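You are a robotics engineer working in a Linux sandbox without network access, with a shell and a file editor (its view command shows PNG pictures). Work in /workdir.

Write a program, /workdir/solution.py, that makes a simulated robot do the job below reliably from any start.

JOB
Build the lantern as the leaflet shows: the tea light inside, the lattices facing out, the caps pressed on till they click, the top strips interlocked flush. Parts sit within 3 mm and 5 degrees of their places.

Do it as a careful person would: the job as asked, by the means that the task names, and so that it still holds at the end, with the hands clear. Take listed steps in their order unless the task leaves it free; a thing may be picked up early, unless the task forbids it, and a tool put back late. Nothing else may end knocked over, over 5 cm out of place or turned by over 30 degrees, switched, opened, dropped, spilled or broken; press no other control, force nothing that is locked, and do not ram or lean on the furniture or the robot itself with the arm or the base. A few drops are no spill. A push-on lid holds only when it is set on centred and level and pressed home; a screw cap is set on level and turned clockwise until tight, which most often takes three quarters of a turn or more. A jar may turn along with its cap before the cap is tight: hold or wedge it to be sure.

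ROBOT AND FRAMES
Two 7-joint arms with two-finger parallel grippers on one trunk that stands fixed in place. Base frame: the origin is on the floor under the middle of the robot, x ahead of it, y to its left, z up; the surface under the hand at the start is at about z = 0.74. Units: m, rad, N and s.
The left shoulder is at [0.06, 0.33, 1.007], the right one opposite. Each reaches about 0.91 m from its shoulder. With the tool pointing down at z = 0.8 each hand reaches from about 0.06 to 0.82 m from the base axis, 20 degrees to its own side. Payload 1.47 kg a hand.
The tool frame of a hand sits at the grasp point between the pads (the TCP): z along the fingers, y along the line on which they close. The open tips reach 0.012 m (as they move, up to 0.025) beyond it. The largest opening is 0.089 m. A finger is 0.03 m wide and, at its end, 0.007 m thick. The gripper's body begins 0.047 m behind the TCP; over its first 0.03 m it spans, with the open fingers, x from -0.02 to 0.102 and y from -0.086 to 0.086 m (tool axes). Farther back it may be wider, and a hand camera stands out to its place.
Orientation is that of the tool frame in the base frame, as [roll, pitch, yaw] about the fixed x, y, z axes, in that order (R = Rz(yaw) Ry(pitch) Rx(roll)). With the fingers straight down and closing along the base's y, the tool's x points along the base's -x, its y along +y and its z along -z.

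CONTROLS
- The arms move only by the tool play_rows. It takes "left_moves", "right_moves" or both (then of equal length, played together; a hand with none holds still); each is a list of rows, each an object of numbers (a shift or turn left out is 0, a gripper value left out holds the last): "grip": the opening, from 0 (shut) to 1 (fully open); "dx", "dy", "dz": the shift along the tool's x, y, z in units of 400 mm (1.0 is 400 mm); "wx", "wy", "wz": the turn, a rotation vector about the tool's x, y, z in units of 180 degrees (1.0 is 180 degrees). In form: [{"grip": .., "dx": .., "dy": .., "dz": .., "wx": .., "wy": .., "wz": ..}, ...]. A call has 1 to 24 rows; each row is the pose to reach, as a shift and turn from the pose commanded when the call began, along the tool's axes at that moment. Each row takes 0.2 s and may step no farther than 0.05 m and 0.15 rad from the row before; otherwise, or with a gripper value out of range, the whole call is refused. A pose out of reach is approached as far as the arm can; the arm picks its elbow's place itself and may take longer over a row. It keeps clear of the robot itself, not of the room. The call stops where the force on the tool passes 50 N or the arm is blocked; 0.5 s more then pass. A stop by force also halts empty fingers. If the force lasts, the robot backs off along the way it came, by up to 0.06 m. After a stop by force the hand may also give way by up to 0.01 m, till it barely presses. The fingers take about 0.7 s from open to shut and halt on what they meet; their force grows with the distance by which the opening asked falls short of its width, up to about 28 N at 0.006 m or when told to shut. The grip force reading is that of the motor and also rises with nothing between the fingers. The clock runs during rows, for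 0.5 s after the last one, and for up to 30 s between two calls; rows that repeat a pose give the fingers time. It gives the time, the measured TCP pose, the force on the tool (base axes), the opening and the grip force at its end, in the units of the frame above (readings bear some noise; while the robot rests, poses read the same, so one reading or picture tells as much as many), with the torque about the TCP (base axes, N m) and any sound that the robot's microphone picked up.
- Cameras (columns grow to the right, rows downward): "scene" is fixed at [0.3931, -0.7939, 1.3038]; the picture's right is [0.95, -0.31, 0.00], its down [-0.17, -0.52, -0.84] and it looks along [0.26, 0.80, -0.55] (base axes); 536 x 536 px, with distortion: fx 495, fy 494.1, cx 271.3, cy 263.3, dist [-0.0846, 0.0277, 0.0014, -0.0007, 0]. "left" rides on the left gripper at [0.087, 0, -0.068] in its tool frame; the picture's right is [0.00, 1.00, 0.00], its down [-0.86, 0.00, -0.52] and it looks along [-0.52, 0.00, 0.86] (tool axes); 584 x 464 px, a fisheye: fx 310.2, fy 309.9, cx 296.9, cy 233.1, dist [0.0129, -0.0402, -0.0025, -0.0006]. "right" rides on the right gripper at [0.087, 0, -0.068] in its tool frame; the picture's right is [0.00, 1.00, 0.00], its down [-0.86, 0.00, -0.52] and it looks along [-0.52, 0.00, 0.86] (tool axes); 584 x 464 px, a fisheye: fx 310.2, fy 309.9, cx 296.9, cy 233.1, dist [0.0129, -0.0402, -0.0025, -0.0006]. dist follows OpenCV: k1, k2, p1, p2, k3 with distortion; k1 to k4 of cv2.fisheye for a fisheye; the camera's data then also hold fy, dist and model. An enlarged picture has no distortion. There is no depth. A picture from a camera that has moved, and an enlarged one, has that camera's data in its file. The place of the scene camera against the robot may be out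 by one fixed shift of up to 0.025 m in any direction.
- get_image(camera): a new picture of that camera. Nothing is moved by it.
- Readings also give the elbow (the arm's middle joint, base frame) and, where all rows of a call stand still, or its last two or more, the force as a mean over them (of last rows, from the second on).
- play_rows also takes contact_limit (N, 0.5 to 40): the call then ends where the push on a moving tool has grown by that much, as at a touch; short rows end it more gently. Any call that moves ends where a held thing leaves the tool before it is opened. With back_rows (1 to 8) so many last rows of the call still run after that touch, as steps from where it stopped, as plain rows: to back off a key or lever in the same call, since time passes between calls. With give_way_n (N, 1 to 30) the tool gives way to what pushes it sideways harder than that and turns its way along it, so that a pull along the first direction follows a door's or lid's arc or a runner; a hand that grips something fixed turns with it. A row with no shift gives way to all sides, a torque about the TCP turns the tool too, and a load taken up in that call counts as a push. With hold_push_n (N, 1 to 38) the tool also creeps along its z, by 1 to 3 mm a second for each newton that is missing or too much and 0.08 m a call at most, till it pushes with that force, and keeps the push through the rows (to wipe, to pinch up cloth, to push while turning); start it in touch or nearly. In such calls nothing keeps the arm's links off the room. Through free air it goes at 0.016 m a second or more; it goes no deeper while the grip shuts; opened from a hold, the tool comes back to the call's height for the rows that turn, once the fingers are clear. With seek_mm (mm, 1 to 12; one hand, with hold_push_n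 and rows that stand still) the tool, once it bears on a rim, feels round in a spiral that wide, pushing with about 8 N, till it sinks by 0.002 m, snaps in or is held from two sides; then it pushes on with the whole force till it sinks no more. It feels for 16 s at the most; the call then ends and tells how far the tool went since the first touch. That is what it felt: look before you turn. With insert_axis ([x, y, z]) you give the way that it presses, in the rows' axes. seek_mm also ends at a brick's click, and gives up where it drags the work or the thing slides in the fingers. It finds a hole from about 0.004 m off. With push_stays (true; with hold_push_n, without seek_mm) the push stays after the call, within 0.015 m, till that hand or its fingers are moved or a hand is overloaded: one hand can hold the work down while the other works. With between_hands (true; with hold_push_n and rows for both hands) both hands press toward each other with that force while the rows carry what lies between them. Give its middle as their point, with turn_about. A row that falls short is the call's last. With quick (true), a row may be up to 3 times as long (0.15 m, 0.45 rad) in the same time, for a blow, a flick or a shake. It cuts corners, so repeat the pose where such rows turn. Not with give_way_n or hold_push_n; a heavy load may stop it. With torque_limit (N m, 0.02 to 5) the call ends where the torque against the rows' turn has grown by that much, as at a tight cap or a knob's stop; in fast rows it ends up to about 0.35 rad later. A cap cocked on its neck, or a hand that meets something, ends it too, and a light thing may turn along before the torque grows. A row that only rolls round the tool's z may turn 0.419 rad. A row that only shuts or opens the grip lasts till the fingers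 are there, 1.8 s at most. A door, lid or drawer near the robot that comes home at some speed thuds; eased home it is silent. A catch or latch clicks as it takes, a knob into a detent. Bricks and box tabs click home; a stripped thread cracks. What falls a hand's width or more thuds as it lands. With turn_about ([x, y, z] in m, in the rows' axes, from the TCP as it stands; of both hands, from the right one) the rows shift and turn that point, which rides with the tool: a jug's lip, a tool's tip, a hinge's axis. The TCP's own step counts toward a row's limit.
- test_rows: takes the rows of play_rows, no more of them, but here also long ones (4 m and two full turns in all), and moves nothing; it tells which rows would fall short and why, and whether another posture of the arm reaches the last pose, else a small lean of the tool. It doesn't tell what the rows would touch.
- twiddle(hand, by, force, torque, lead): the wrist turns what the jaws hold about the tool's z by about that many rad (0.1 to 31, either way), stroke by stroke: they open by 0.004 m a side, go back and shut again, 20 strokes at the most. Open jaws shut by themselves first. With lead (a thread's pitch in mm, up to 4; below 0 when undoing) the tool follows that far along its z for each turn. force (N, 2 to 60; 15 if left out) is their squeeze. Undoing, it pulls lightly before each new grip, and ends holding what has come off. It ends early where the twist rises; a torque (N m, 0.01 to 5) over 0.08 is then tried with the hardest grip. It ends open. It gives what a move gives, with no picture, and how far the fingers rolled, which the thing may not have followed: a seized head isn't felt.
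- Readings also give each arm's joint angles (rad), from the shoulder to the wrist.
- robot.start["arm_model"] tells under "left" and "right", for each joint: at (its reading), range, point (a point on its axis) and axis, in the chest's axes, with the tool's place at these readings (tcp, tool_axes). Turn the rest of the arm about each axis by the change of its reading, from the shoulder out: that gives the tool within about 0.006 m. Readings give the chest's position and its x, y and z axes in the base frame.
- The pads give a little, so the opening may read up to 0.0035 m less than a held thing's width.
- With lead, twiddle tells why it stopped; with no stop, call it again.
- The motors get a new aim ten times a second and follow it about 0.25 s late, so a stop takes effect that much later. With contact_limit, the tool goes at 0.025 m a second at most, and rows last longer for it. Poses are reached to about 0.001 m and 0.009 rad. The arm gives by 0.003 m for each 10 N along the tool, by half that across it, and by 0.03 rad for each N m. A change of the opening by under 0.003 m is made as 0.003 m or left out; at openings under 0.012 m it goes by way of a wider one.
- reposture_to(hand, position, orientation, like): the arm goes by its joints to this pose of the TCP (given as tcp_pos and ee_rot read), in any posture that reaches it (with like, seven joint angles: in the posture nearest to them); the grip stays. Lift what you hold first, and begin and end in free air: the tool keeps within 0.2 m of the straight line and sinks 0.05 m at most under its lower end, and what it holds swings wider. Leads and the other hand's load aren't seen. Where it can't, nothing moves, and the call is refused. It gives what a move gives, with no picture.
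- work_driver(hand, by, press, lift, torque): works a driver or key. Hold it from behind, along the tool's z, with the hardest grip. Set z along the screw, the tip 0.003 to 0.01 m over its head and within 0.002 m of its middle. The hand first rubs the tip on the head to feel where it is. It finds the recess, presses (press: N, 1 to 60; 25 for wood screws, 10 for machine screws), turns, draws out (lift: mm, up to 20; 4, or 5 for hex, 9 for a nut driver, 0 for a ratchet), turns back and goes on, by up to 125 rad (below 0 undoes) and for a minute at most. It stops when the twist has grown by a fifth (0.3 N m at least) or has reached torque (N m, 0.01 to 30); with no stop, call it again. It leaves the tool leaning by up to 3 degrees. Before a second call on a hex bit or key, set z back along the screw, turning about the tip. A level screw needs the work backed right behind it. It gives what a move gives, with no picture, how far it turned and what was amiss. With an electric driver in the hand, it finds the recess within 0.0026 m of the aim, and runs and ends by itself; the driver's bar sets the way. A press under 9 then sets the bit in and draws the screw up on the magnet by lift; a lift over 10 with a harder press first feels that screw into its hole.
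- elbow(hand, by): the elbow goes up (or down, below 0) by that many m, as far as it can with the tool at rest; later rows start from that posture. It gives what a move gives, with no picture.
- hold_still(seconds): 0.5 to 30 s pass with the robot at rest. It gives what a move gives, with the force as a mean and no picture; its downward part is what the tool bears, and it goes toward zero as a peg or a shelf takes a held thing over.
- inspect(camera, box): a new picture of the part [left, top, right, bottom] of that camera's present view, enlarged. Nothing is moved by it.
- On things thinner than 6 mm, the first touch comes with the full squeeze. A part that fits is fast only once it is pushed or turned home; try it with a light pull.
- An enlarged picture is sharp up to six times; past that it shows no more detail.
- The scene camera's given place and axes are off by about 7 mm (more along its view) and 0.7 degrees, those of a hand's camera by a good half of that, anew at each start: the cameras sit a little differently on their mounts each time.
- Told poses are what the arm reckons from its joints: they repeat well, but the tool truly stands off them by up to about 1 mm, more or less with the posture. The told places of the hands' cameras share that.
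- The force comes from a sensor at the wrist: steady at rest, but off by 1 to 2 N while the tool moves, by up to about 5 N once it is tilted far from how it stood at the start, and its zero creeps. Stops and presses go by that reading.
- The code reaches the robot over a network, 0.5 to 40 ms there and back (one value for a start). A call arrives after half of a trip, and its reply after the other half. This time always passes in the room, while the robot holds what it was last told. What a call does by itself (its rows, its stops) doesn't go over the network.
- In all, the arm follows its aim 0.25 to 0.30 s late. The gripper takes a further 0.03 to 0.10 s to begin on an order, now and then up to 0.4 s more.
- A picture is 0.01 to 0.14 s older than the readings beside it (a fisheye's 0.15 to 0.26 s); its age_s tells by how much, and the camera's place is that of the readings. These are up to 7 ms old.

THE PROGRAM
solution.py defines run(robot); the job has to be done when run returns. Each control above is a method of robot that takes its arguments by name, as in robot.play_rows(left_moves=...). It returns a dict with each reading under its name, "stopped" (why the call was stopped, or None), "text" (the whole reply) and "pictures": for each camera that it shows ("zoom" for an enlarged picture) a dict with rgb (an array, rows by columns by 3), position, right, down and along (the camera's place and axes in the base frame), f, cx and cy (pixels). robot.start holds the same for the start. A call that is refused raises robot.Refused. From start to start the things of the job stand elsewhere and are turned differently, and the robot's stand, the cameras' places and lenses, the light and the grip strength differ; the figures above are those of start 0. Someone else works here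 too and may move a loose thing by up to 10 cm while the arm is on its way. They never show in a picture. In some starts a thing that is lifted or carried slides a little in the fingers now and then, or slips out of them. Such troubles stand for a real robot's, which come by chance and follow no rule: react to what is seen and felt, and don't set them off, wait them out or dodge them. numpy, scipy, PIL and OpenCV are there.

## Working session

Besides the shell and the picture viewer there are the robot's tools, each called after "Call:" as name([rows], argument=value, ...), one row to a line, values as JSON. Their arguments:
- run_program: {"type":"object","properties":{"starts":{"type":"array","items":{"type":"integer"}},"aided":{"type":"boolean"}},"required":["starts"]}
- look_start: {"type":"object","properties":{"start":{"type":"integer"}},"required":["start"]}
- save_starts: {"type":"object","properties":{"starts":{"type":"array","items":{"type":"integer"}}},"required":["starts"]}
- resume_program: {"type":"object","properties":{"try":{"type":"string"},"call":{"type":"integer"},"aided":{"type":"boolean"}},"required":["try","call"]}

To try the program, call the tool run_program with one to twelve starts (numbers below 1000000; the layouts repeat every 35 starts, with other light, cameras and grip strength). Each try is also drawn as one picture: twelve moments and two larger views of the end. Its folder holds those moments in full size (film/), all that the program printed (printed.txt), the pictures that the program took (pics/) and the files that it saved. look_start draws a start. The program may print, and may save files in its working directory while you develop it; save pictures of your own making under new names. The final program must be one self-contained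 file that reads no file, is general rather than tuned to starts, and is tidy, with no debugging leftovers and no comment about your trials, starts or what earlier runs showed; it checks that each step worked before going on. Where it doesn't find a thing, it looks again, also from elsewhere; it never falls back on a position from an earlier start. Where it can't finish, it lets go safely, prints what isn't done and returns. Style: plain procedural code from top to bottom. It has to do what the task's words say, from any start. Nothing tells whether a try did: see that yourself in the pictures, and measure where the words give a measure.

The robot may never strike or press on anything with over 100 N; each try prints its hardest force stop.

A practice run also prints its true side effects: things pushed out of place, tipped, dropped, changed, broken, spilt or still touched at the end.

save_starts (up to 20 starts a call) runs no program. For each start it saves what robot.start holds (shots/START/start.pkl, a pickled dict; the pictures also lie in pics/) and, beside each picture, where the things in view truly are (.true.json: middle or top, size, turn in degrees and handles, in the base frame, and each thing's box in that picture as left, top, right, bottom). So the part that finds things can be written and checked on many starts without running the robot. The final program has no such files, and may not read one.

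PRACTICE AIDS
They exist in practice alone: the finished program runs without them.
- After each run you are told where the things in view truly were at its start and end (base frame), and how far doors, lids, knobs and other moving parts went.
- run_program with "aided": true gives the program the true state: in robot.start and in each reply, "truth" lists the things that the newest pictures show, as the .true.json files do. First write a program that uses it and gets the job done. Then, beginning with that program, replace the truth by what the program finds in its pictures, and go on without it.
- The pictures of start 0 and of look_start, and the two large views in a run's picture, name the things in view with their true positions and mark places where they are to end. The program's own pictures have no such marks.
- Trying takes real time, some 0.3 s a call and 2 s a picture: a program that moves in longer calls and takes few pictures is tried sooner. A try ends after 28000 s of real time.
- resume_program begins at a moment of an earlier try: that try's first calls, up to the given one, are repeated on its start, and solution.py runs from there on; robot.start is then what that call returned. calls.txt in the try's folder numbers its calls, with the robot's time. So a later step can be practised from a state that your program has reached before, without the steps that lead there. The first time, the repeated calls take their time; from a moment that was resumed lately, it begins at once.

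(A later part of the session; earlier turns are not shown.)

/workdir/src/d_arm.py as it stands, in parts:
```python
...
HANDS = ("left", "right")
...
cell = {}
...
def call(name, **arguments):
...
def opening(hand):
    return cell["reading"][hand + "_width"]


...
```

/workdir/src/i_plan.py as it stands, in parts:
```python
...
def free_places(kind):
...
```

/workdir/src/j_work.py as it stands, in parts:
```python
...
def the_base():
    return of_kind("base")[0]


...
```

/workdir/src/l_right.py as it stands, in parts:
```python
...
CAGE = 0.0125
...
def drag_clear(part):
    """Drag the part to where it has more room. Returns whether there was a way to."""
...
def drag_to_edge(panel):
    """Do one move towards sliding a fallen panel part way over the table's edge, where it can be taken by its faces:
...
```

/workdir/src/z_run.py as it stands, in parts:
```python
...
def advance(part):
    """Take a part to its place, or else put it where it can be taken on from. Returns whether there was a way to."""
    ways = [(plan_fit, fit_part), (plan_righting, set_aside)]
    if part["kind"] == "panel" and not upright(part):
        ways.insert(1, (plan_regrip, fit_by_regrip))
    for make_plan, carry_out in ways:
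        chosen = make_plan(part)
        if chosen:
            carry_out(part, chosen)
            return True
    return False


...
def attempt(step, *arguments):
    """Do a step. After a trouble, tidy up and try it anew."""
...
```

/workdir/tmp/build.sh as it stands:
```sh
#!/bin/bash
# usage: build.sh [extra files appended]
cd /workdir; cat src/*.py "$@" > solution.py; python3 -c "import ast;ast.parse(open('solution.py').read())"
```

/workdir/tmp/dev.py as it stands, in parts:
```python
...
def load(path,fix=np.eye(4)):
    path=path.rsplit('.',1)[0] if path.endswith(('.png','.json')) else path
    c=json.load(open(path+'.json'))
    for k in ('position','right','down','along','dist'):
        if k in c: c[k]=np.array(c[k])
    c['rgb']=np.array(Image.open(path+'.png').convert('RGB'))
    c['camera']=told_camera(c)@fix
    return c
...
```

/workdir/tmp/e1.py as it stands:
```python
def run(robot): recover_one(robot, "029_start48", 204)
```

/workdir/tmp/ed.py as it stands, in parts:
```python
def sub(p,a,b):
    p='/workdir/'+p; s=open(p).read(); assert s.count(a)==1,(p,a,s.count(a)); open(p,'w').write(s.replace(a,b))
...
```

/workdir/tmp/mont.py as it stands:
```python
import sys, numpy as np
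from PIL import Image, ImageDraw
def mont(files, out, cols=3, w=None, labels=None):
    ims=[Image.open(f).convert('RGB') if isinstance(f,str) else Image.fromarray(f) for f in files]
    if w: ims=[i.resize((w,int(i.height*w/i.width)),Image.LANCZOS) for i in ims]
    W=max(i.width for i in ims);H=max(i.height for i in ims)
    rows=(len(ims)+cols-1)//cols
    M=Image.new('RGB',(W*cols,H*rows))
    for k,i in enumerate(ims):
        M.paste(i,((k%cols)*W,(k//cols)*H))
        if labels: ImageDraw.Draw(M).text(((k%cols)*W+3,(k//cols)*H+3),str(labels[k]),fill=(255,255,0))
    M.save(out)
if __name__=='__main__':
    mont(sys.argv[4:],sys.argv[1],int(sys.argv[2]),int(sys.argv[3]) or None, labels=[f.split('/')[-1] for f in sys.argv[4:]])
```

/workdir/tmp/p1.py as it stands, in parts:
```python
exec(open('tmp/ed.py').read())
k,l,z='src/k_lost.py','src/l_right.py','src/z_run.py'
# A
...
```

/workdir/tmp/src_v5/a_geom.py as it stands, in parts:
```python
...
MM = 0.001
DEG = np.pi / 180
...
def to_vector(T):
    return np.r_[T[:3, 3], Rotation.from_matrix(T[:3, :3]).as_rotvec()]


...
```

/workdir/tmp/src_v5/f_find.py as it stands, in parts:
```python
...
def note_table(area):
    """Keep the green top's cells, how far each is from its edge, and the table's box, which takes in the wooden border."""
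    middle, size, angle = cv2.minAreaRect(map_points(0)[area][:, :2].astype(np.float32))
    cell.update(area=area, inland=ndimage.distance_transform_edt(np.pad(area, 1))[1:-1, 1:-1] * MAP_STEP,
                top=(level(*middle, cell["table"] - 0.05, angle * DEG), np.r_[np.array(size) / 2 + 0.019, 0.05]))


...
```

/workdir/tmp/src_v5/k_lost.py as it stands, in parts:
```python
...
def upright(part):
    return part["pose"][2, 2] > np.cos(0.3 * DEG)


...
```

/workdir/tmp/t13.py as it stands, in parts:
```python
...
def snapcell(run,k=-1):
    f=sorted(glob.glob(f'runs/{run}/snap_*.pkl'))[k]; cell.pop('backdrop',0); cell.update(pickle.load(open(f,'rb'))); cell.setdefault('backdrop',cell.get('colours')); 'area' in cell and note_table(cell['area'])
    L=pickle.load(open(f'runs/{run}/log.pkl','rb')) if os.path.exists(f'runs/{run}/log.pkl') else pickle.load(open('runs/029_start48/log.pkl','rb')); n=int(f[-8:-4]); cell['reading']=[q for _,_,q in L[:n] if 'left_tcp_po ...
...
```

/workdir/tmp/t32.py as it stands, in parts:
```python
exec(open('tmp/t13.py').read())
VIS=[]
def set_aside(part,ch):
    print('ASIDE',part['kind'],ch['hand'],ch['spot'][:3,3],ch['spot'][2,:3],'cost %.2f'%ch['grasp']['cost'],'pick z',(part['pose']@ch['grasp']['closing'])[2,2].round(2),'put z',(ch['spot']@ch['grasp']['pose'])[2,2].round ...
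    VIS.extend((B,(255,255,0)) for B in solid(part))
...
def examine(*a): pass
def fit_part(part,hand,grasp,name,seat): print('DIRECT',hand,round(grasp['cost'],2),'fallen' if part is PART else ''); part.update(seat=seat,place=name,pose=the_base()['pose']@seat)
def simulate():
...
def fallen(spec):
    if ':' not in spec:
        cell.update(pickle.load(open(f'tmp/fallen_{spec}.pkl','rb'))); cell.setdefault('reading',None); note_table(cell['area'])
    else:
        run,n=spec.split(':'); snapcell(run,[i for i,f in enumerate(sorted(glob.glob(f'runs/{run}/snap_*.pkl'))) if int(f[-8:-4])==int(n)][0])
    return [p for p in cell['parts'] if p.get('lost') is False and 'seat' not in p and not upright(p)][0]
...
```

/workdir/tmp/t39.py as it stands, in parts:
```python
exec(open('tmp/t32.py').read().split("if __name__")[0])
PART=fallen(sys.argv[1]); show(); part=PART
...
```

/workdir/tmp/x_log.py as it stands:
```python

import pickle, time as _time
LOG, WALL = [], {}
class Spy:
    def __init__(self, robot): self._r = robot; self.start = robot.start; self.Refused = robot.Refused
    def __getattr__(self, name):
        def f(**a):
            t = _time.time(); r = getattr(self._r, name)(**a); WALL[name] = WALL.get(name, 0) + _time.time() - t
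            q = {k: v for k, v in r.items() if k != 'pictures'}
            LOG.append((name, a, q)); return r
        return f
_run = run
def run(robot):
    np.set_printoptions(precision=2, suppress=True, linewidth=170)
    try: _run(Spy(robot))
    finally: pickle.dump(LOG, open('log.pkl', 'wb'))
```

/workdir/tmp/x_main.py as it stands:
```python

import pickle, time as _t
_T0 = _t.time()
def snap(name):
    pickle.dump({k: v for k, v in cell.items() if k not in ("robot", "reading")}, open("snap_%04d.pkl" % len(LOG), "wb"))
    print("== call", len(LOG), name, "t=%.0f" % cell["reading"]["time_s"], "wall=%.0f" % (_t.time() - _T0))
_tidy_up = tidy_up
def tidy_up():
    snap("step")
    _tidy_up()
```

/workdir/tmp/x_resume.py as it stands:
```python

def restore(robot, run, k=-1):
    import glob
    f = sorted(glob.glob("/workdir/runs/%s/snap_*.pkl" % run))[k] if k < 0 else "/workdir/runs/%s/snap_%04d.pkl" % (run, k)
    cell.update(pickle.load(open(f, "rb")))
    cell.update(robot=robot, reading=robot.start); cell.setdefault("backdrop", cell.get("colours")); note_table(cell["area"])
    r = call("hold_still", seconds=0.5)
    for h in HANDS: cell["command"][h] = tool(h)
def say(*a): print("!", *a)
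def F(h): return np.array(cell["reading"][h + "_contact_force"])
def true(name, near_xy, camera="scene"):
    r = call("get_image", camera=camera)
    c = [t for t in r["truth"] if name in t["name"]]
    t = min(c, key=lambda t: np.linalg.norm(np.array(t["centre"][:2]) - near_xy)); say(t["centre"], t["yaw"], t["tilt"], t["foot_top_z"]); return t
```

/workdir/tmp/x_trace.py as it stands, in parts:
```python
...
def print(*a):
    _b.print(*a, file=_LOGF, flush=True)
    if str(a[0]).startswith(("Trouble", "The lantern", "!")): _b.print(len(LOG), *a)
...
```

```bash
cd /workdir && cat > tmp/p2.py <<'EOF'
exec(open('tmp/ed.py').read())
k,l,z='src/k_lost.py','src/l_right.py','src/z_run.py'
sub(z,'''    if part["kind"] == "panel" and not upright(part):
        ways''','''    if part["kind"] == "panel":
        ways''')
sub('tmp/t32.py','''def fit_part(part,hand,grasp,name,seat): print('DIRECT',hand,round(grasp['cost'],2),'fallen' if part is PART else ''); part.update(seat=seat,place=name,pose=the_base()['pose']@seat)''',
'''def fit_part(part,ch):
    name,seat=free_places(part['kind'])[ch['target']]; print('DIRECT',ch['hand'],round(ch['grasp']['cost'],2),'fallen' if part is PART else ''); part.update(seat=seat,place=name,pose=the_base()['pose']@seat)
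def fit_by_regrip(part,ch):
    print('REGRIP',end=' '); set_aside(part,ch); fit_part(part,ch['then'])''')
sub('tmp/t13.py',"cell.setdefault('backdrop',cell.get('colours'));","cell.setdefault('backdrop',cell.get('colours')); cell.setdefault('missed',{h:[] for h in HANDS});")
sub('tmp/x_resume.py','note_table(cell["area"])','note_table(cell["area"]); cell.setdefault("missed", {h: [] for h in HANDS})')
sub('tmp/t32.py',"cell.setdefault('reading',None);","cell.setdefault('reading',None); cell.setdefault('missed',{h:[] for h in HANDS});")
EOF
python3 tmp/p2.py; for r in 142 143 145 147 155 160; do echo $r $(ls runs/032_start$r/snap_* | sed 's/.*snap_//;s/.pkl//'); grep -B1 -A0 -E "^found" runs/032_start$r/trace.txt >/dev/null; grep -E "^(== call|found)" runs/032_start$r/trace.txt | grep -A1 found | grep -v "^--" | cut -c1-90 | head -30; done; ls tmp/fallen_*
```

```text
142 0004 0037 0055 0064 0140 0157 0174
found post 0.96 [0.548, 0.1851, 0.7498] [ 1.   -0.02 -0.01] False
== call 140 step t=326 wall=409
143 0004 0040 0057 0071 0088 0099 0151 0176 0192 0201 0265 0276 0342 0367 0388 0407 0437 0445 0510 0549 0636
found post 0.96 [0.4448, -0.0104, 0.752] [ 1. -0. -0.] False
== call 151 step t=352 wall=447
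found post 0.97 [0.4185, -0.1881, 0.8225] [-0. -0.  1.] False
== call 176 step t=401 wall=541
found post 0.97 [0.4715, -0.0693, 0.8225] [ 0. -0.  1.] False
== call 265 step t=607 wall=736
found panel 1.05 [0.7011, 0.3075, 0.744] [ 0. -1.  0.] False
== call 342 step t=779 wall=916
found panel 1.05 [0.6967, 0.5344, 0.744] [ 0. -1.  0.] False
== call 407 step t=902 wall=1072
found panel 1.04 [0.4027, 0.0452, 0.803] [0. 0. 1.] False
== call 437 step t=984 wall=1145
found panel 0.98 [0.3435, 0.1424, 0.7542] [0.02 0.98 0.19] False
== call 510 step t=1215 wall=1397
found lower strip 1.02 [0.3592, 0.1, 0.749] [0. 0. 1.] False
== call 549 step t=1361 wall=1608
found panel 0.93 [0.8569, -0.0782, 0.7889] [1.   0.03 0.03] True
== call 636 step t=1597 wall=1856
145 0004 0037 0061 0076 0092 0108 0126 0142 0151 0244 0262 0285 0298 0316 0329 0342 0356 0369 0393 0414 0434 0462 0481 0496 0510 0521 0559 0587 0614 0638 0650 0734 0761 0788 0823
found panel 0.96 [0.7205, 0.2776, 0.762] [-0.01 -1.    0.01] True
== call 244 step t=547 wall=676
found panel 1.05 [0.7769, 0.4168, 0.7432] [ 0. -1.  0.] False
== call 316 step t=686 wall=843
found panel 1.05 [0.7725, 0.4321, 0.7432] [ 0. -1.  0.] False
== call 329 step t=719 wall=874
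found panel 1.05 [0.7534, 0.4576, 0.7432] [ 0. -1.  0.] False
== call 342 step t=753 wall=907
found panel 1.05 [0.7163, 0.5482, 0.7432] [ 0. -1.  0.] False
== call 356 step t=789 wall=947
found panel 1.05 [0.6869, 0.5835, 0.7432] [-0. -1.  0.] False
== call 369 step t=845 wall=1027
found panel 1.0 [0.5377, 0.3347, 0.7614] [0.01 1.   0.01] True
== call 393 step t=904 wall=1084
found panel 1.04 [0.444, 0.3997, 0.7432] [0. 1. 0.] False
== call 414 step t=965 wall=1136
found panel 1.04 [0.4082, 0.4043, 0.7432] [-0.  1.  0.] False
== call 434 step t=1050 wall=1277
found panel 1.0 [0.6241, -0.165, 0.7569] [-0.08  0.98  0.18] True
== call 462 step t=1126 wall=1349
found panel 1.05 [0.4249, -0.1636, 0.7432] [-0.  1.  0.] False
found upper strip 0.96 [0.6199, -0.1873, 0.7442] [ 0. -1. -0.] False
== call 559 step t=1377 wall=1584
found panel 1.05 [0.4294, -0.1693, 0.7432] [-0. -1.  0.] False
== call 587 step t=1457 wall=1651
found panel 1.03 [0.501, -0.1673, 0.8022] [-0.  0.  1.] False
== call 614 step t=1530 wall=1711
found panel 1.05 [0.4372, -0.061, 0.7432] [-0.  1.  0.] False
found panel 1.05 [0.414, -0.0566, 0.7432] [-0.  1.  0.] False
== call 734 step t=1853 wall=2056
147 0004 0037 0091 0107 0122 0131 0208 0232 0249 0265 0283 0301 0323 0332 0392 0406 0421 0441 0456 0474 0492 0521 0547
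found post 0.98 [0.59, -0.1567, 0.7517] [ 1. -0. -0.] False
found post 1.01 [0.6171, -0.0879, 0.8222] [ 0. -0.  1.] False
== call 208 step t=476 wall=573
found panel 0.93 [0.53, 0.3287, 0.7607] [-0.02 -1.    0.01] True
found panel 0.77 [0.4789, 0.3269, 0.7437] [-0. -1.  0.] False
== call 392 step t=844 wall=988
found panel 0.96 [0.4707, 0.3249, 0.7539] [ 0.04 -0.99  0.16] False
== call 406 step t=880 wall=1032
found panel 0.95 [0.4714, 0.3267, 0.7538] [ 0.03 -0.98  0.18] False
== call 421 step t=924 wall=1085
found panel 0.89 [0.4641, 0.325, 0.7556] [ 0.03 -0.98  0.17] False
== call 441 step t=988 wall=1143
found panel 0.92 [0.4565, 0.3237, 0.755] [ 0.04 -0.99  0.15] True
== call 456 step t=1033 wall=1192
found panel 1.05 [0.4424, 0.3241, 0.7437] [-0. -1.  0.] False
== call 474 step t=1091 wall=1252
found panel 1.05 [0.408, 0.3224, 0.7437] [-0. -1.  0.] False
== call 492 step t=1167 wall=1352
found panel 0.98 [0.6369, 0.085, 0.755] [0.07 0.98 0.19] True
== call 521 step t=1244 wall=1428
found panel 1.05 [0.5611, 0.1924, 0.7437] [-0.  1.  0.] False
== call 547 step t=1325 wall=1524
155 0004 0044 0066 0083 0103 0119 0128 0175
found post 0.88 [0.5163, 0.0393, 0.7737] [1.   0.02 0.  ] False
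== call 175 step t=369 wall=491
160 0004 0037 0058 0070 0119 0124 0129
found light 1.04 [0.4071, 0.2311, 0.7591] [-0.84  0.55 -0.  ] False
== call 119 step t=296 wall=351
tmp/fallen_019_start79.pkl
tmp/fallen_020_start82.pkl
tmp/fallen_023_start115.pkl
tmp/fallen_023_start127.pkl
```

```bash
cd /workdir && (timeout 550 python3 tmp/t32.py 032_start142:140 032_start155:175 032_start160:119 032_start143:342 032_start143:510 032_start145:244 2>&1 | tail -60)
```

```text
== 032_start142:140 post [ 1.   -0.02 -0.01]
DRAG left 5 [0.58 0.19] lean -1.0
   t 13.8
ASIDE post left [ 0.58 -0.05  0.75] [0. 0. 1.] cost 0.21 pick z -0.86 put z -0.5
DIRECT right -0.0 fallen
== 032_start155:175 post [1.   0.02 0.  ]
ASIDE post left [0.34 0.04 0.75] [1. 0. 0.] cost 0.30 pick z -0.87 put z -0.87
   t 13.9
ASIDE post right [0.38 0.01 0.75] [0. 0. 1.] cost 0.13 pick z -0.87 put z -0.5
DIRECT left -0.0 fallen
== 032_start160:119 light [-0.84  0.55 -0.  ]
ASIDE light right [ 0.42 -0.11  0.74] [0. 0. 1.] cost 0.42 pick z -0.96 put z -0.57
DIRECT left -0.0 fallen
== 032_start143:342 panel [ 0. -1.  0.]
DIRECT left -0.0 
DIRECT left -0.0 
DRAG left 29 [0.7  0.53] lean -1.0
REGRIP ASIDE panel left [0.4  0.05 0.74] [0. 0. 1.] cost 1.20 pick z -0.47 put z -0.5
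DIRECT left -0.0 fallen
== 032_start143:510 panel [-0.37  0.83  0.42]
REGRIP ASIDE panel left [0.4  0.05 0.74] [0. 0. 1.] cost 0.20 pick z -0.55 put z -0.87
DIRECT left -0.0 fallen
== 032_start145:244 panel [-0.01 -1.    0.01]
DIRECT left -0.0 
DIRECT left -0.0 
ASIDE frame left [0.74 0.05 0.74] [0. 0. 1.] cost -0.00 pick z -1.0 put z -1.0
DRAG left 39 [0.69 0.58] lean -0.96
REGRIP ASIDE panel left [0.52 0.43 0.74] [0. 0. 1.] cost 1.23 pick z -0.47 put z -0.64
DIRECT left -0.0 fallen
```

```bash
cd /workdir && cat > tmp/x_one.py <<'EOF'

def recover_one(robot, run, k, kind="panel", steps=8):
    restore(robot, run, k)
    P = [p for p in cell["parts"] if p.get("lost") is False and "seat" not in p and p["kind"] == kind][0]
    def step():
        advance(P) or (drag_to_edge(P) if kind == "panel" else drag_clear(P))
    try:
        for _ in range(steps):
            if "seat" not in P: attempt(step)
    except Trouble as t: say(t)
    say("seated" if "seat" in P else "not seated")
_set_opening = set_opening
def set_opening(hand, width):
    slanted = width == CAGE or abs(opening(hand) - CAGE) < 0.002
    if slanted: call("get_image", camera=hand)
    _set_opening(hand, width)
    if slanted: call("get_image", camera=hand); call("get_image", camera="scene")
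EOF
echo 'def run(robot): recover_one(robot, "032_start143", 407, steps=2)' > tmp/e1.py; bash tmp/build.sh tmp/x_main.py tmp/x_resume.py tmp/x_one.py tmp/e1.py tmp/x_trace.py tmp/x_log.py
```

```text
(no output)
```

Call:
resume_program(try="032_start143", call=407)

```text
start 143: the program ran to its end; ended at 975 s after 39 calls; force stops 0; side effects: none; picture: runs/033_start143/film.png
truly, at the start (base frame, m): 
truly, at the end (base frame, m): 
39 ! seated
```

```bash
cd /workdir; cat runs/033_start143/trace.txt | cut -c1-170; ls runs/033_start143/pics
```

```text
== call 1 step t=903 wall=629
regrip left 1.2 [0.68 0.47] [0.4  0.05] [0. 0. 1.]
    #1 panel m=0.83 [ 2.08  1.89 -2.1   0.34 -0.21  0.27]
  width 0.0164 [-1.6, 0.4, 5.4] 28.3
    #2 panel m=0.99 [-2.1   0.28  1.41  0.   -0.03  0.01]
  width 0.006 [0.3, 0.2, 0.5] 27.0
panel left 1
    #3 lantern m=0.87 [ 3.86 -0.7  -4.16  0.23 -0.24  0.14]
    #3 lantern m=0.70 [ 0.07  0.08 -0.1  -0.05  0.    0.03]
    #3 panel m=0.87 [-1.15  0.48  2.53 -0.1  -0.22 -0.06]
  align [ 0.33 -1.95 -2.53 -4.86 -7.88  0.92]
    #4 lantern m=0.85 [-0.22 -0.17 -3.94  0.25 -0.37  0.01]
    #4 lantern m=0.82 [ 0.11  0.34 -0.07 -0.01  0.01 -0.06]
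    #4 panel m=0.86 [-0.47 -0.04  0.54  0.02  0.02 -0.07]
    #4 panel m=0.96 [-0.34 -0.08  1.66 -0.    0.98 -0.01]
  align [-1.52 -0.04  2.21 -5.56 11.   -0.79]
    #5 lantern m=0.87 [ 0.36  0.66 -3.71  0.3  -0.34 -0.04]
    #5 lantern m=0.81 [-0.14  0.44  0.02 -0.02  0.    0.  ]
    #5 panel m=0.88 [-0.37  0.09  0.68 -0.09  0.12 -0.05]
  align [  1.94   0.17  -0.86   1.66 -17.    -1.15]
    #6 lantern m=0.86 [-0.35 -0.69 -4.2   0.24 -0.32 -0.01]
    #6 lantern m=0.83 [ 0.03  0.33 -0.07 -0.02  0.01 -0.02]
    #6 panel m=0.87 [-0.3   0.07  0.55 -0.05 -0.03 -0.08]
  align [ 0.11  0.09 -0.19 -1.7  -3.37 -2.18]
  down 3 3.2 [0.1, 0.3, 1.1]
    #7 lantern m=0.85 [-1.61  0.49 -3.62  0.52 -0.52 -0.02]
    #7 lantern m=0.92 [-0.25  0.04 -0.39 -0.06  0.03  0.07]
    #7 panel m=1.00 [-0.   -0.13  0.57  0.16 -0.01 -0.08]
  seat 1.0 [-0.   -0.13  0.57  0.16 -0.01 -0.08]
! seated
WALL {'hold_still': 1, 'play_rows': 76, 'inspect': 7, 'get_image': 5}
456_zoom.json
456_zoom.png
459_zoom.json
459_zoom.png
466_zoom.json
466_zoom.png
469_left.json
469_left.png
471_left.json
471_left.png
472_scene.json
472_scene.png
474_left.json
474_left.png
476_left.json
476_left.png
477_scene.json
477_scene.png
481_zoom.json
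481_zoom.png
484_zoom.json
484_zoom.png
486_zoom.json
486_zoom.png
488_zoom.json
488_zoom.png
495_zoom.json
495_zoom.png
```

```bash
cd /workdir && python3 - <<'EOF'
exec(open('tmp/t13.py').read())
for run in ['032_start143','032_start145','032_start147','032_start151','032_start153']:
    last=None
    for f in sorted(glob.glob(f'runs/{run}/snap_*.pkl'))[1:]:
        c=pickle.load(open(f,'rb')); v=np.r_[to_vector(c['camera_fix']['left'])/([MM]*3+[DEG]*3),to_vector(c['camera_fix']['right'])/([MM]*3+[DEG]*3)]
        if last is None or abs(v-last).max()>1e-6: print(run,f[-8:-4],v,round(c['table'],4))
        last=v
EOF
grep "lantern m" runs/032_start143/trace.txt | awk 'NR%6==1' | head -30
```

```text
032_start143 0040 [ 1.96 -2.28  1.95 -0.14  0.2  -0.16  2.5  -0.2  -0.19  0.18  0.32  0.05] 0.741
032_start143 0151 [ 2.03 -1.9   1.35 -0.13  0.28 -0.02  2.51 -0.78  1.25  0.18  0.35  0.06] 0.741
032_start143 0265 [ 1.81 -2.3   0.86 -0.15  0.24 -0.06  2.6  -0.77  1.7   0.2   0.33  0.14] 0.741
032_start143 0342 [ 1.45 -2.09  0.76 -0.09  0.36 -0.15  2.69 -0.69  1.11  0.12  0.33  0.05] 0.741
032_start143 0510 [ 1.63 -2.74  2.14 -0.14  0.24 -0.12  2.55 -0.35  1.21  0.2   0.33  0.07] 0.741
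032_start143 0636 [ 1.98 -2.4   1.67 -0.13  0.2  -0.03  2.67 -0.33  1.09  0.19  0.29  0.02] 0.741
032_start145 0037 [ 6.36  1.91  6.69 -0.15 -0.1  -0.03 -2.95 -0.3  11.94 -0.65  0.13  0.32] 0.7402
032_start145 0244 [ 6.13  1.97  7.34 -0.12 -0.07 -0.09 -2.98 -0.57 10.78 -0.7   0.11  0.3 ] 0.7402
032_start145 0734 [ 6.37  1.85  7.3  -0.09 -0.09 -0.02 -2.85 -0.04 11.43 -0.65  0.08  0.46] 0.7402
032_start147 0037 [ 2.55  1.49  5.36 -0.08  0.39  0.02 -1.44 -1.82  1.51 -0.23  0.46  0.13] 0.7407
032_start147 0208 [ 2.59  1.08  6.03 -0.09  0.4   0.05 -1.4  -2.17  1.26 -0.21  0.45  0.15] 0.7407
032_start147 0392 [ 2.73  1.2   5.99 -0.09  0.42 -0.03 -1.56 -1.93  1.29 -0.22  0.51  0.18] 0.7407
032_start151 0037 [ -0.99   4.87   0.11   0.    -0.13   0.17   1.66   1.15 -16.49   0.38  -0.28  -0.37] 0.7416
032_start151 0133 [ -1.47   4.66   1.5    0.02  -0.12   0.1    1.27   0.35 -15.69   0.36  -0.22  -0.34] 0.7416
032_start151 0215 [ -1.1    4.34   1.06  -0.02  -0.12   0.12   1.36   0.76 -15.6    0.36  -0.21  -0.4 ] 0.7416
032_start151 0310 [ -1.06   4.64   1.1    0.03  -0.11   0.15   1.32   0.86 -14.87   0.41  -0.18  -0.34] 0.7416
032_start151 0485 [ -0.95   4.43   1.15  -0.    -0.1    0.19   1.28   1.16 -15.93   0.37  -0.18  -0.43] 0.7416
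032_start151 0725 [ -1.3    4.6    0.8   -0.05  -0.09   0.16   1.08   1.3  -15.53   0.42  -0.24  -0.36] 0.7416
032_start153 0045 [ 2.87 -1.2   2.04  0.08 -0.04 -0.31 -0.32  3.37  4.36 -0.1   0.18  0.05] 0.7403
032_start153 0176 [ 2.95 -1.59  2.16  0.06 -0.08 -0.37 -0.28  3.2   3.68 -0.11  0.17  0.08] 0.7403
032_start153 0449 [ 2.93 -1.61  3.12  0.05 -0.06 -0.19 -0.25  2.7   4.72 -0.14  0.16  0.06] 0.7403
032_start153 0812 [ 2.79 -1.94  2.11  0.01 -0.07 -0.32 -0.08  3.84  3.17 -0.12  0.16  0.08] 0.7403
032_start153 0896 [ 2.79 -1.21  1.98  0.08 -0.06 -0.29 -0.43  3.45  4.02 -0.13  0.18  0.09] 0.7403
032_start153 0971 [ 2.89 -1.28  2.1   0.07 -0.07 -0.37 -0.07  2.94  4.63 -0.12  0.19  0.03] 0.7403
    #2 lantern m=0.99 [-1.15 -1.24 -0.08 -0.13 -0.38 -0.35]
    #10 lantern m=0.97 [ 0.77  0.25  0.59  0.05 -0.02  0.  ]
    #35 lantern m=0.97 [ 0.13  0.37 -1.28  0.09  0.2   0.03]
    #45 lantern m=0.93 [-0.27  0.12 -1.93  0.17 -0.36  0.03]
    #49 lantern m=0.92 [ 2.65 -1.47 -1.97  0.02 -0.47  0.08]
    #52 lantern m=0.92 [ 0.12  0.87 -2.11 -0.01 -0.45 -0.06]
    #56 lantern m=0.94 [ 1.16  4.25 -6.27  0.28 -0.11  0.64]
    #59 lantern m=0.91 [-0.7   0.87 -4.54  0.47 -0.16  0.02]
```

```bash
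cd /workdir && cat tmp/t36.py tmp/t37.py tmp/t30.py | cut -c1-260; for r in 144 154 155; do ls runs/032_start$r/snap_* | sed 's/.*snap_//;s/.pkl//' | tr '\n' ' '; echo; ls runs/032_start$r/pics/*.png | wc -l;  ls runs/032_start$r/ov* | wc -l; done; python3 tmp/mont.py tmp/m.png 3 560 runs/032_start144/film/*12*.png runs/032_start154/film/*12*.png runs/032_start155/film/*12*.png; ls runs/032_start144/film
```

```text
# offline: redo the examine() fits of earlier runs
exec(open('tmp/t13.py').read())
import re, builtins
def cases(run):
    FITS,PICS=pickle.load(open(f'runs/{run}/fits.pkl','rb'))
    snaps=[int(f[-8:-4]) for f in sorted(glob.glob(f'runs/{run}/snap_*.pkl'))]; cur=None; at={}
    for line in open(f'runs/{run}/trace.txt'):
        m=re.match(r'== call (\d+)',line)
        if m: cur=int(m.group(1))
        m=re.match(r'\s+#(\d+)',line)
        if m: at[int(m.group(1))]=cur
    groups={}
    for f in FITS:
        if f['guess'] is f['T'] and f['pivot'] is None: groups.setdefault(id(f['T']),[]).append(f)
    for g in groups.values():
        if len(g)<3: continue
        k=min(snaps.index(at[g[0]['n']])+1,len(snaps)-1)
        P=[dict(PICS[f['n']],rgb=cv2.imdecode(PICS[f['n']]['png'],1)) for f in g]
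        yield k,g[0],P
if __name__=='__main__':
  for run in sys.argv[1:]:
    for k,f,P in cases(run):
        snapcell(run,k); kind=f['kind']; mid=apply(f['T'],middle_of(kind))
        A=sum(np.eye(3)-np.outer(p['camera'][:3,2],p['camera'][:3,2]) for p in P); b=sum((np.eye(3)-np.outer(p['camera'][:3,2],p['camera'][:3,2]))@p['camera'][:3,3] for p in P)
        spot=np.linalg.solve(A,b)
        c=[p for p in cell['parts'] if p['kind'].split()[-1]==kind.split()[-1] and 'seat' not in p]
        if not c: continue
        part=min(c,key=lambda p:np.linalg.norm(apply(p['pose'],middle_of(kind))-mid)); part['lost']=True; part['kind']=kind
        t=time.time(); pr=builtins.print; builtins.print=lambda *a,**k:None
        T,m=best_pose(part,likely_poses(kind,P,spot)[1],P); builtins.print=pr
        print(run,'#%d'%f['n'],kind,'old %.2f new %.2f'%(f['match'],m),'d=%.1f'%(1000*np.linalg.norm(apply(T,middle_of(kind))-mid)),f['T'][2,:3].round(2),T[2,:3].round(2),'%.0fs'%(time.time()-t),flush=True)
exec(open('tmp/t36.py').read().split("if __name__")[0])
run,n=sys.argv[1],int(sys.argv[2])
for k,f,P in cases(run):
    if f['n']!=n: continue
    snapcell(run,k); kind=f['kind']; mid=apply(f['T'],middle_of(kind))
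    A=sum(np.eye(3)-np.outer(p['camera'][:3,2],p['camera'][:3,2]) for p in P); b=sum((np.eye(3)-np.outer(p['camera'][:3,2],p['camera'][:3,2]))@p['camera'][:3,3] for p in P)
    spot=np.linalg.solve(A,b); show()
    c=[p for p in cell['parts'] if p['kind'].split()[-1]==kind.split()[-1] and 'seat' not in p]
    part=min(c,key=lambda p:np.linalg.norm(apply(p['pose'],middle_of(kind))-mid)); part['lost']=True; part['kind']=kind
    T,m=best_pose(part,likely_poses(kind,P,spot)[1],P); print(m,apply(T,middle_of(kind)),mid)
    Image.fromarray(np.hstack([cv2.resize(overlay(p,[(kind,f['T']),(kind,T)],1,1.2,40),(400,400)) for p in P])).save('tmp/m.png')
exec(open('tmp/t13.py').read())
def with_screens(ps):
    for p in ps:
        hand='left' if np.allclose(p['cx'],cell['lens']['left']['cx']) else 'right'
        p['screens']=finger_screens(told_camera(p)@inverse(cell['mount'][p['hand']]),FULL_OPENING)
    return ps
def surv(run,first):
    snapcell(run,1); fs=[f for f in sorted(glob.glob(f'runs/{run}/pics/*.png')) if f.endswith(('left.png','right.png')) and not os.path.basename(f).startswith('000')]
    fs=fs[:16] if first else fs[-16:]; out=[]
    for f in fs:
        hand='left' if 'left' in os.path.basename(f) else 'right'
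        p=load(f,cell['camera_fix'][hand]); p['hand']=hand; out.append(p)
    return with_screens(out)
if __name__=='__main__':
  ims=[]
  for run in sys.argv[1:]:
    t=time.time(); P0=surv(run,True); col=learn_colours(P0); print('learn',time.time()-t)
    P1=surv(run,False); snapcell(run,-1); cell['colours']=col
    for part in [p for p in cell['parts'] if p.get('lost')]:
        t=time.time(); spots=likely_spots(part,P1); print(run,part['kind'],'spots',time.time()-t)
        t=time.time(); G=likely_poses(part['kind'],P1,spots[0]); print('poses',time.time()-t)
        near3=showing(dict(part,pose=G[0]),P1)[:3]
        t=time.time(); T,m=best_pose(part,G,near3); print('fit',time.time()-t,m,apply(T,middle_of(part['kind'])).round(3).tolist(),T[:3,2])
        for p in near3:
            ims.append(cv2.resize(overlay(p,[(part['kind'],G[0]),(part['kind'],T)],3,1.2,40),(400,400)))
  Image.fromarray(np.vstack([np.hstack(ims[k:k+3]) for k in range(0,len(ims),3)])).save('tmp/m.png')
0004 0037 0062 0070 0138 0160 0176 0193 0202 0278 0320 0401 
196
93
0004 0042 0056 0072 0089 0110 0119 0200 
64
24
0004 0044 0066 0083 0103 0119 0128 0175 
61
23
00_0s.png
01_47s.png
02_79s.png
03_147s.png
04_213s.png
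05_289s.png
06_400s.png
07_498s.png
08_698s.png
09_997s.png
10_1115s.png
11_1259s.pngTraceback (most recent call last):
  File "/workdir/tmp/mont.py", line 14, in <module>
    mont(sys.argv[4:],sys.argv[1],int(sys.argv[2]),int(sys.argv[3]) or None, labels=[f.split('/')[-1] for f in sys.argv[4:]])
    ~~~~^^^^^^^^^^^^^^^^^^^^^^^^^^^^^^^^^^^^^^^^^^^^^^^^^^^^^^^^^^^^^^^^^^^^^^^^^^^^^^^^^^^^^^^^^^^^^^^^^^^^^^^^^^^^^^^^^^^^^
  File "/workdir/tmp/mont.py", line 4, in mont
    ims=[Image.open(f).convert('RGB') if isinstance(f,str) else Image.fromarray(f) for f in files]
         ~~~~~~~~~~^^^
    fp = builtins.open(filename, "rb")
FileNotFoundError: [Errno 2] No such file or directory: 'runs/032_start154/film/*12*.png'
```

```bash
cd /workdir && python3 tmp/mont.py tmp/m.png 4 400 $(ls runs/032_start154/ov_* | tail -4) $(ls runs/032_start155/ov_* | tail -4) $(ls runs/032_start142/ov_* | sed -n '9,12p') $(ls runs/032_start144/pics/*left.png | sed -n '10,17p')
```

```text
(no output)
```

View /workdir/tmp/m.png

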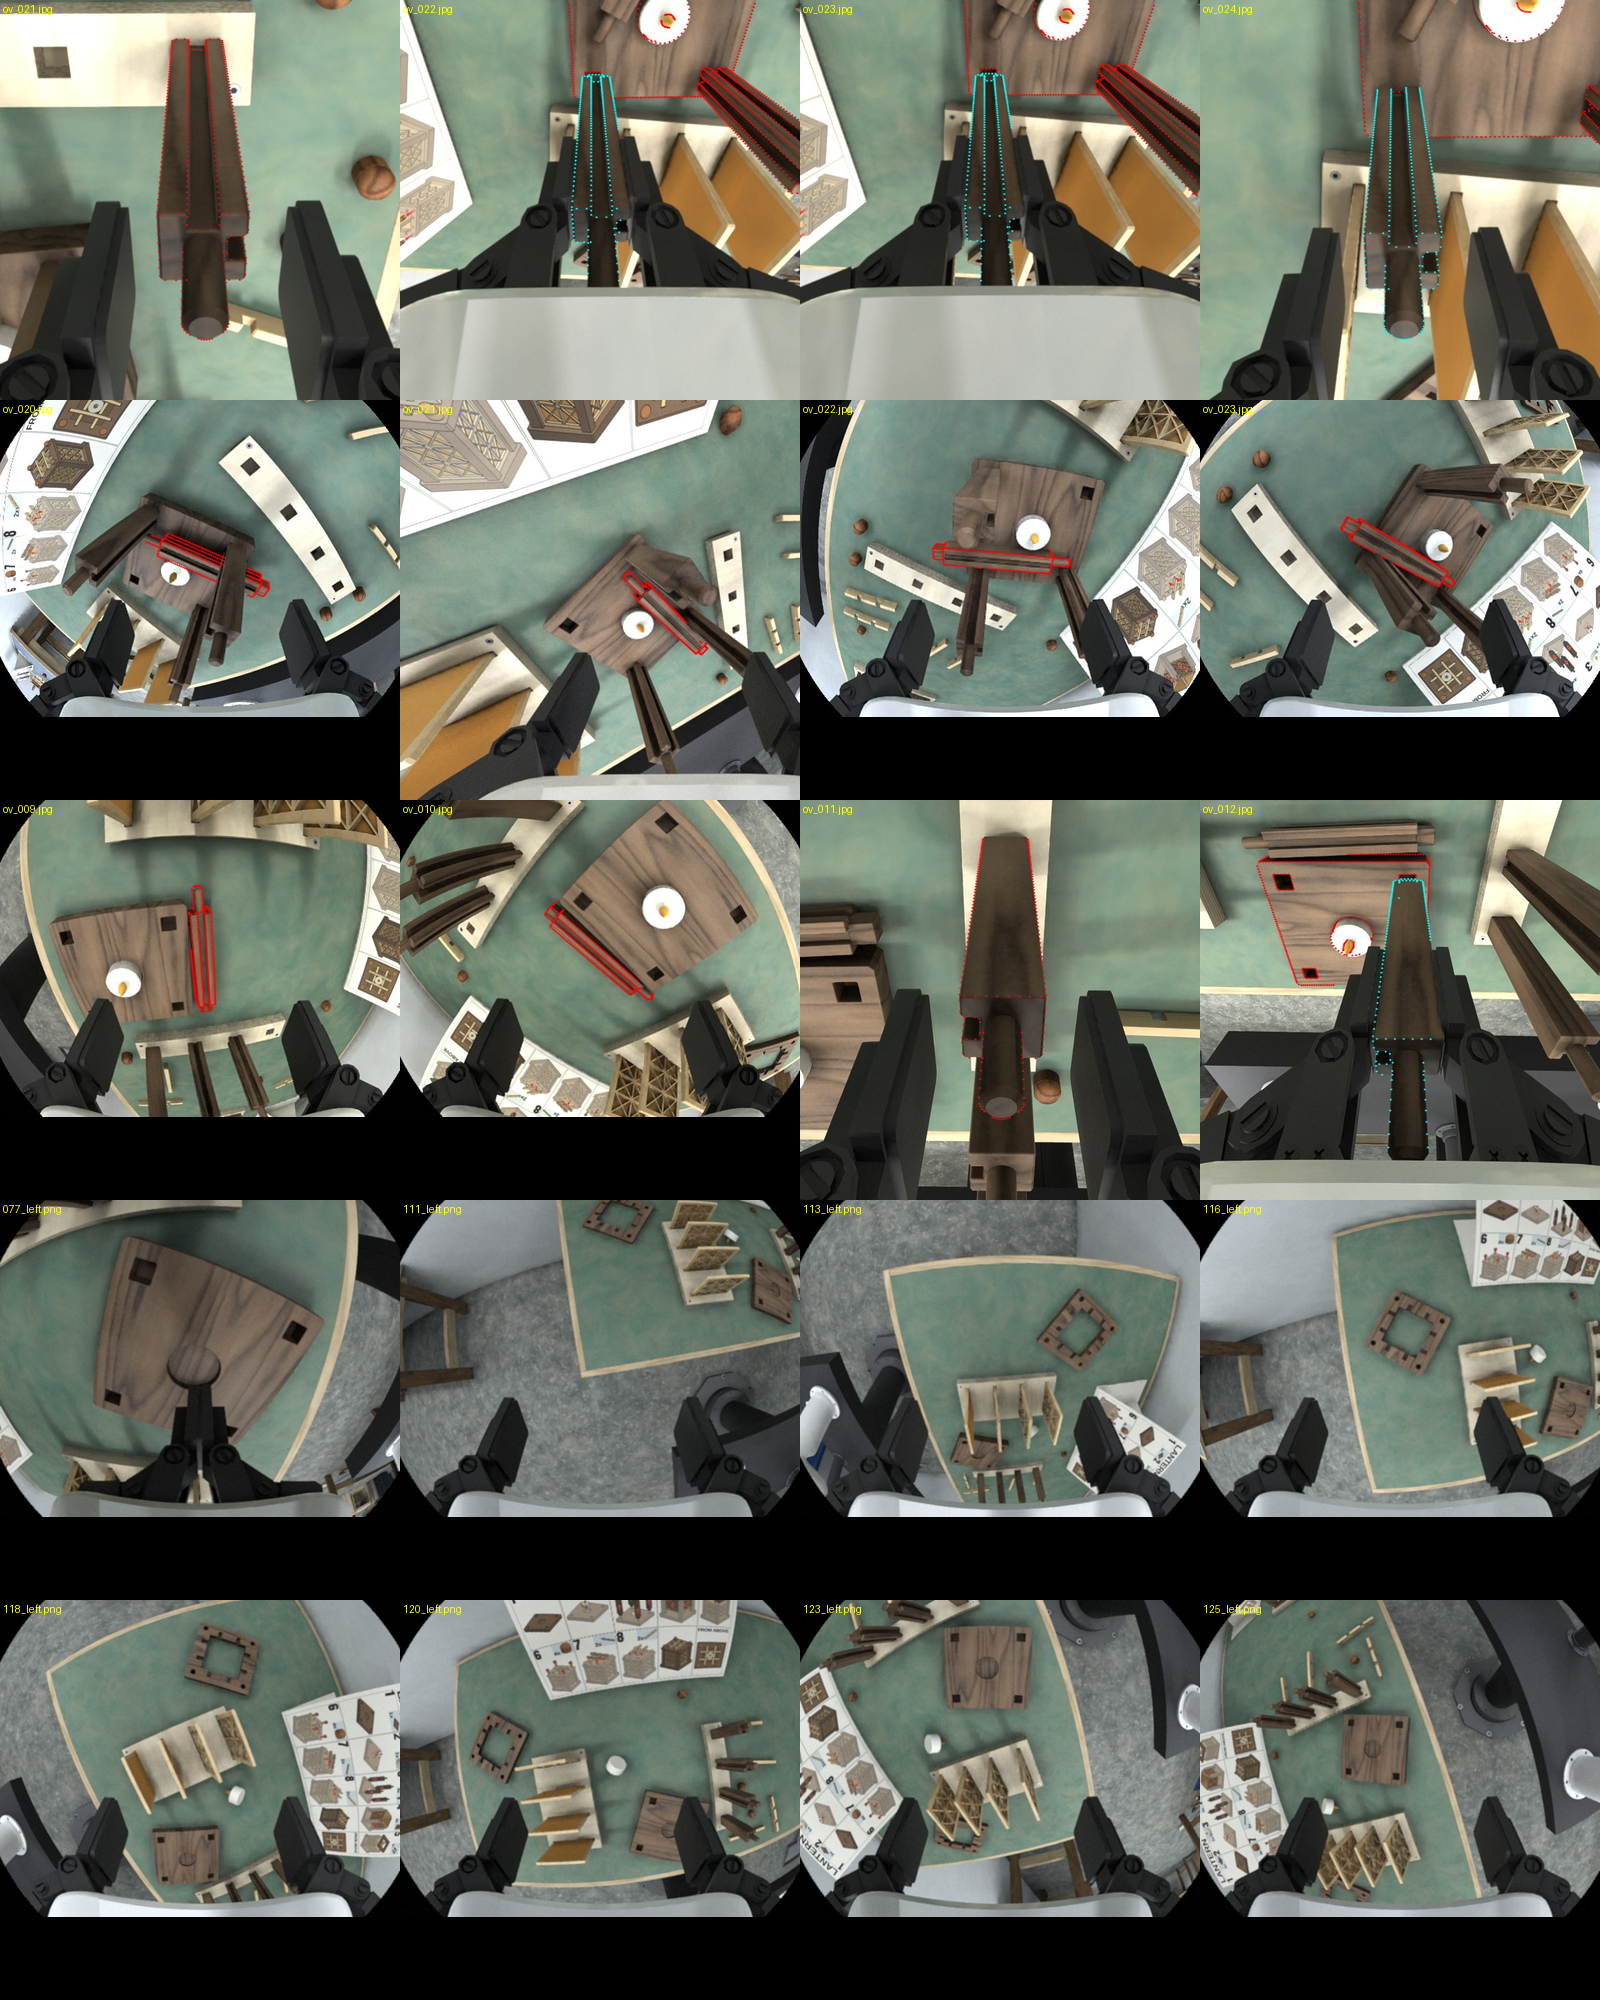

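```bash
cd /workdir && ls runs/032_start144/pics/*.png | sed 's/.*\///' | tr '\n' ' ' | cut -c1-1200; echo; ls runs/032_start154/pics/*.png | sed 's/.*\///' | tr '\n' ' '; grep -n -E "^(== call|!|Trouble|found)" runs/032_start144/trace.txt | head -22 | cut -c1-120
```

```text
000_left.png 000_right.png 000_scene.png 008_right.png 011_right.png 013_right.png 016_right.png 018_right.png 021_right.png 023_right.png 026_right.png 030_left.png 032_left.png 035_left.png 037_left.png 040_left.png 042_left.png 045_left.png 047_left.png 050_zoom.png 052_zoom.png 060_zoom.png 068_zoom.png 077_left.png 081_zoom.png 090_right.png 092_right.png 095_right.png 097_right.png 099_right.png 102_right.png 104_right.png 106_right.png 111_left.png 113_left.png 116_left.png 118_left.png 120_left.png 123_left.png 125_left.png 127_left.png 130_zoom.png 132_zoom.png 134_zoom.png 138_zoom.png 141_zoom.png 156_zoom.png 159_zoom.png 161_zoom.png 167_zoom.png 172_zoom.png 179_zoom.png 182_zoom.png 184_zoom.png 191_zoom.png 193_zoom.png 199_zoom.png 203_zoom.png 208_zoom.png 211_zoom.png 218_zoom.png 221_zoom.png 226_zoom.png 228_zoom.png 239_right.png 241_right.png 244_right.png 246_right.png 248_right.png 250_right.png 252_right.png 254_right.png 259_left.png 261_left.png 263_left.png 265_left.png 267_left.png 269_left.png 272_left.png 274_left.png 277_right.png 279_zoom.png 283_right.png 285_right.png 288_left.png 290_left.png 294_zoom.png 296_zoom.png 298_zoom.png 301_zoom.png 3

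000_left.png 000_right.png 000_scene.png 008_right.png 011_right.png 013_right.png 016_right.png 018_right.png 021_right.png 023_right.png 026_right.png 030_left.png 032_left.png 038_left.png 040_left.png 043_left.png 045_left.png 048_left.png 050_left.png 054_zoom.png 061_zoom.png 074_zoom.png 081_zoom.png 085_zoom.png 090_zoom.png 094_zoom.png 101_zoom.png 104_zoom.png 109_zoom.png 114_zoom.png 121_zoom.png 123_zoom.png 125_zoom.png 127_zoom.png 133_zoom.png 135_zoom.png 148_right.png 150_right.png 153_right.png 155_right.png 157_right.png 159_right.png 162_right.png 164_right.png 169_left.png 171_left.png 173_left.png 175_left.png 178_left.png 180_left.png 182_left.png 184_left.png 188_right.png 191_left.png 193_zoom.png 197_left.png 204_zoom.png 209_zoom.png 213_zoom.png 218_zoom.png 220_zoom.png 226_zoom.png 230_zoom.png 235_zoom.png 1:== call 4 step t=16 wall=8
18:== call 37 step t=84 wall=143
30:== call 62 step t=142 wall=192
34:Trouble: the light is not in the fingers
35:== call 70 step t=162 wall=207
48:found light 0.89 [0.6806, 0.2131, 0.7576] [ 0.73  0.14 -0.67] True
58:found light 0.94 [0.4774, -0.2464, 0.7586] [1. 0. 0.] False
59:== call 138 step t=341 wall=462
77:== call 160 step t=383 wall=497
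91:== call 176 step t=408 wall=526
105:== call 193 step t=438 wall=554
109:! dropped post 9 28 [0.53 0.02 1.04]
110:Trouble: the post is not in the fingers
111:== call 202 step t=453 wall=567
143:Trouble: the post is not to be found
144:== call 278 step t=649 wall=774
157:Trouble: no place to look from
158:Trouble: no place to look from
159:Trouble: no place to look from
160:Trouble: the post is not to be found
161:== call 320 step t=753 wall=873
194:Trouble: the post is not to be found
```

```bash
cd /workdir && P=runs/032_start144/pics; Q=runs/032_start154/pics; python3 tmp/mont.py tmp/m.png 4 400 $P/25[024]_right.png $P/2{69,72,74}_left.png $Q/18[24]_left.png $Q/188_right.png $Q/191_left.png $Q/193_zoom.png $Q/197_left.png
```

```text
(no output)
```

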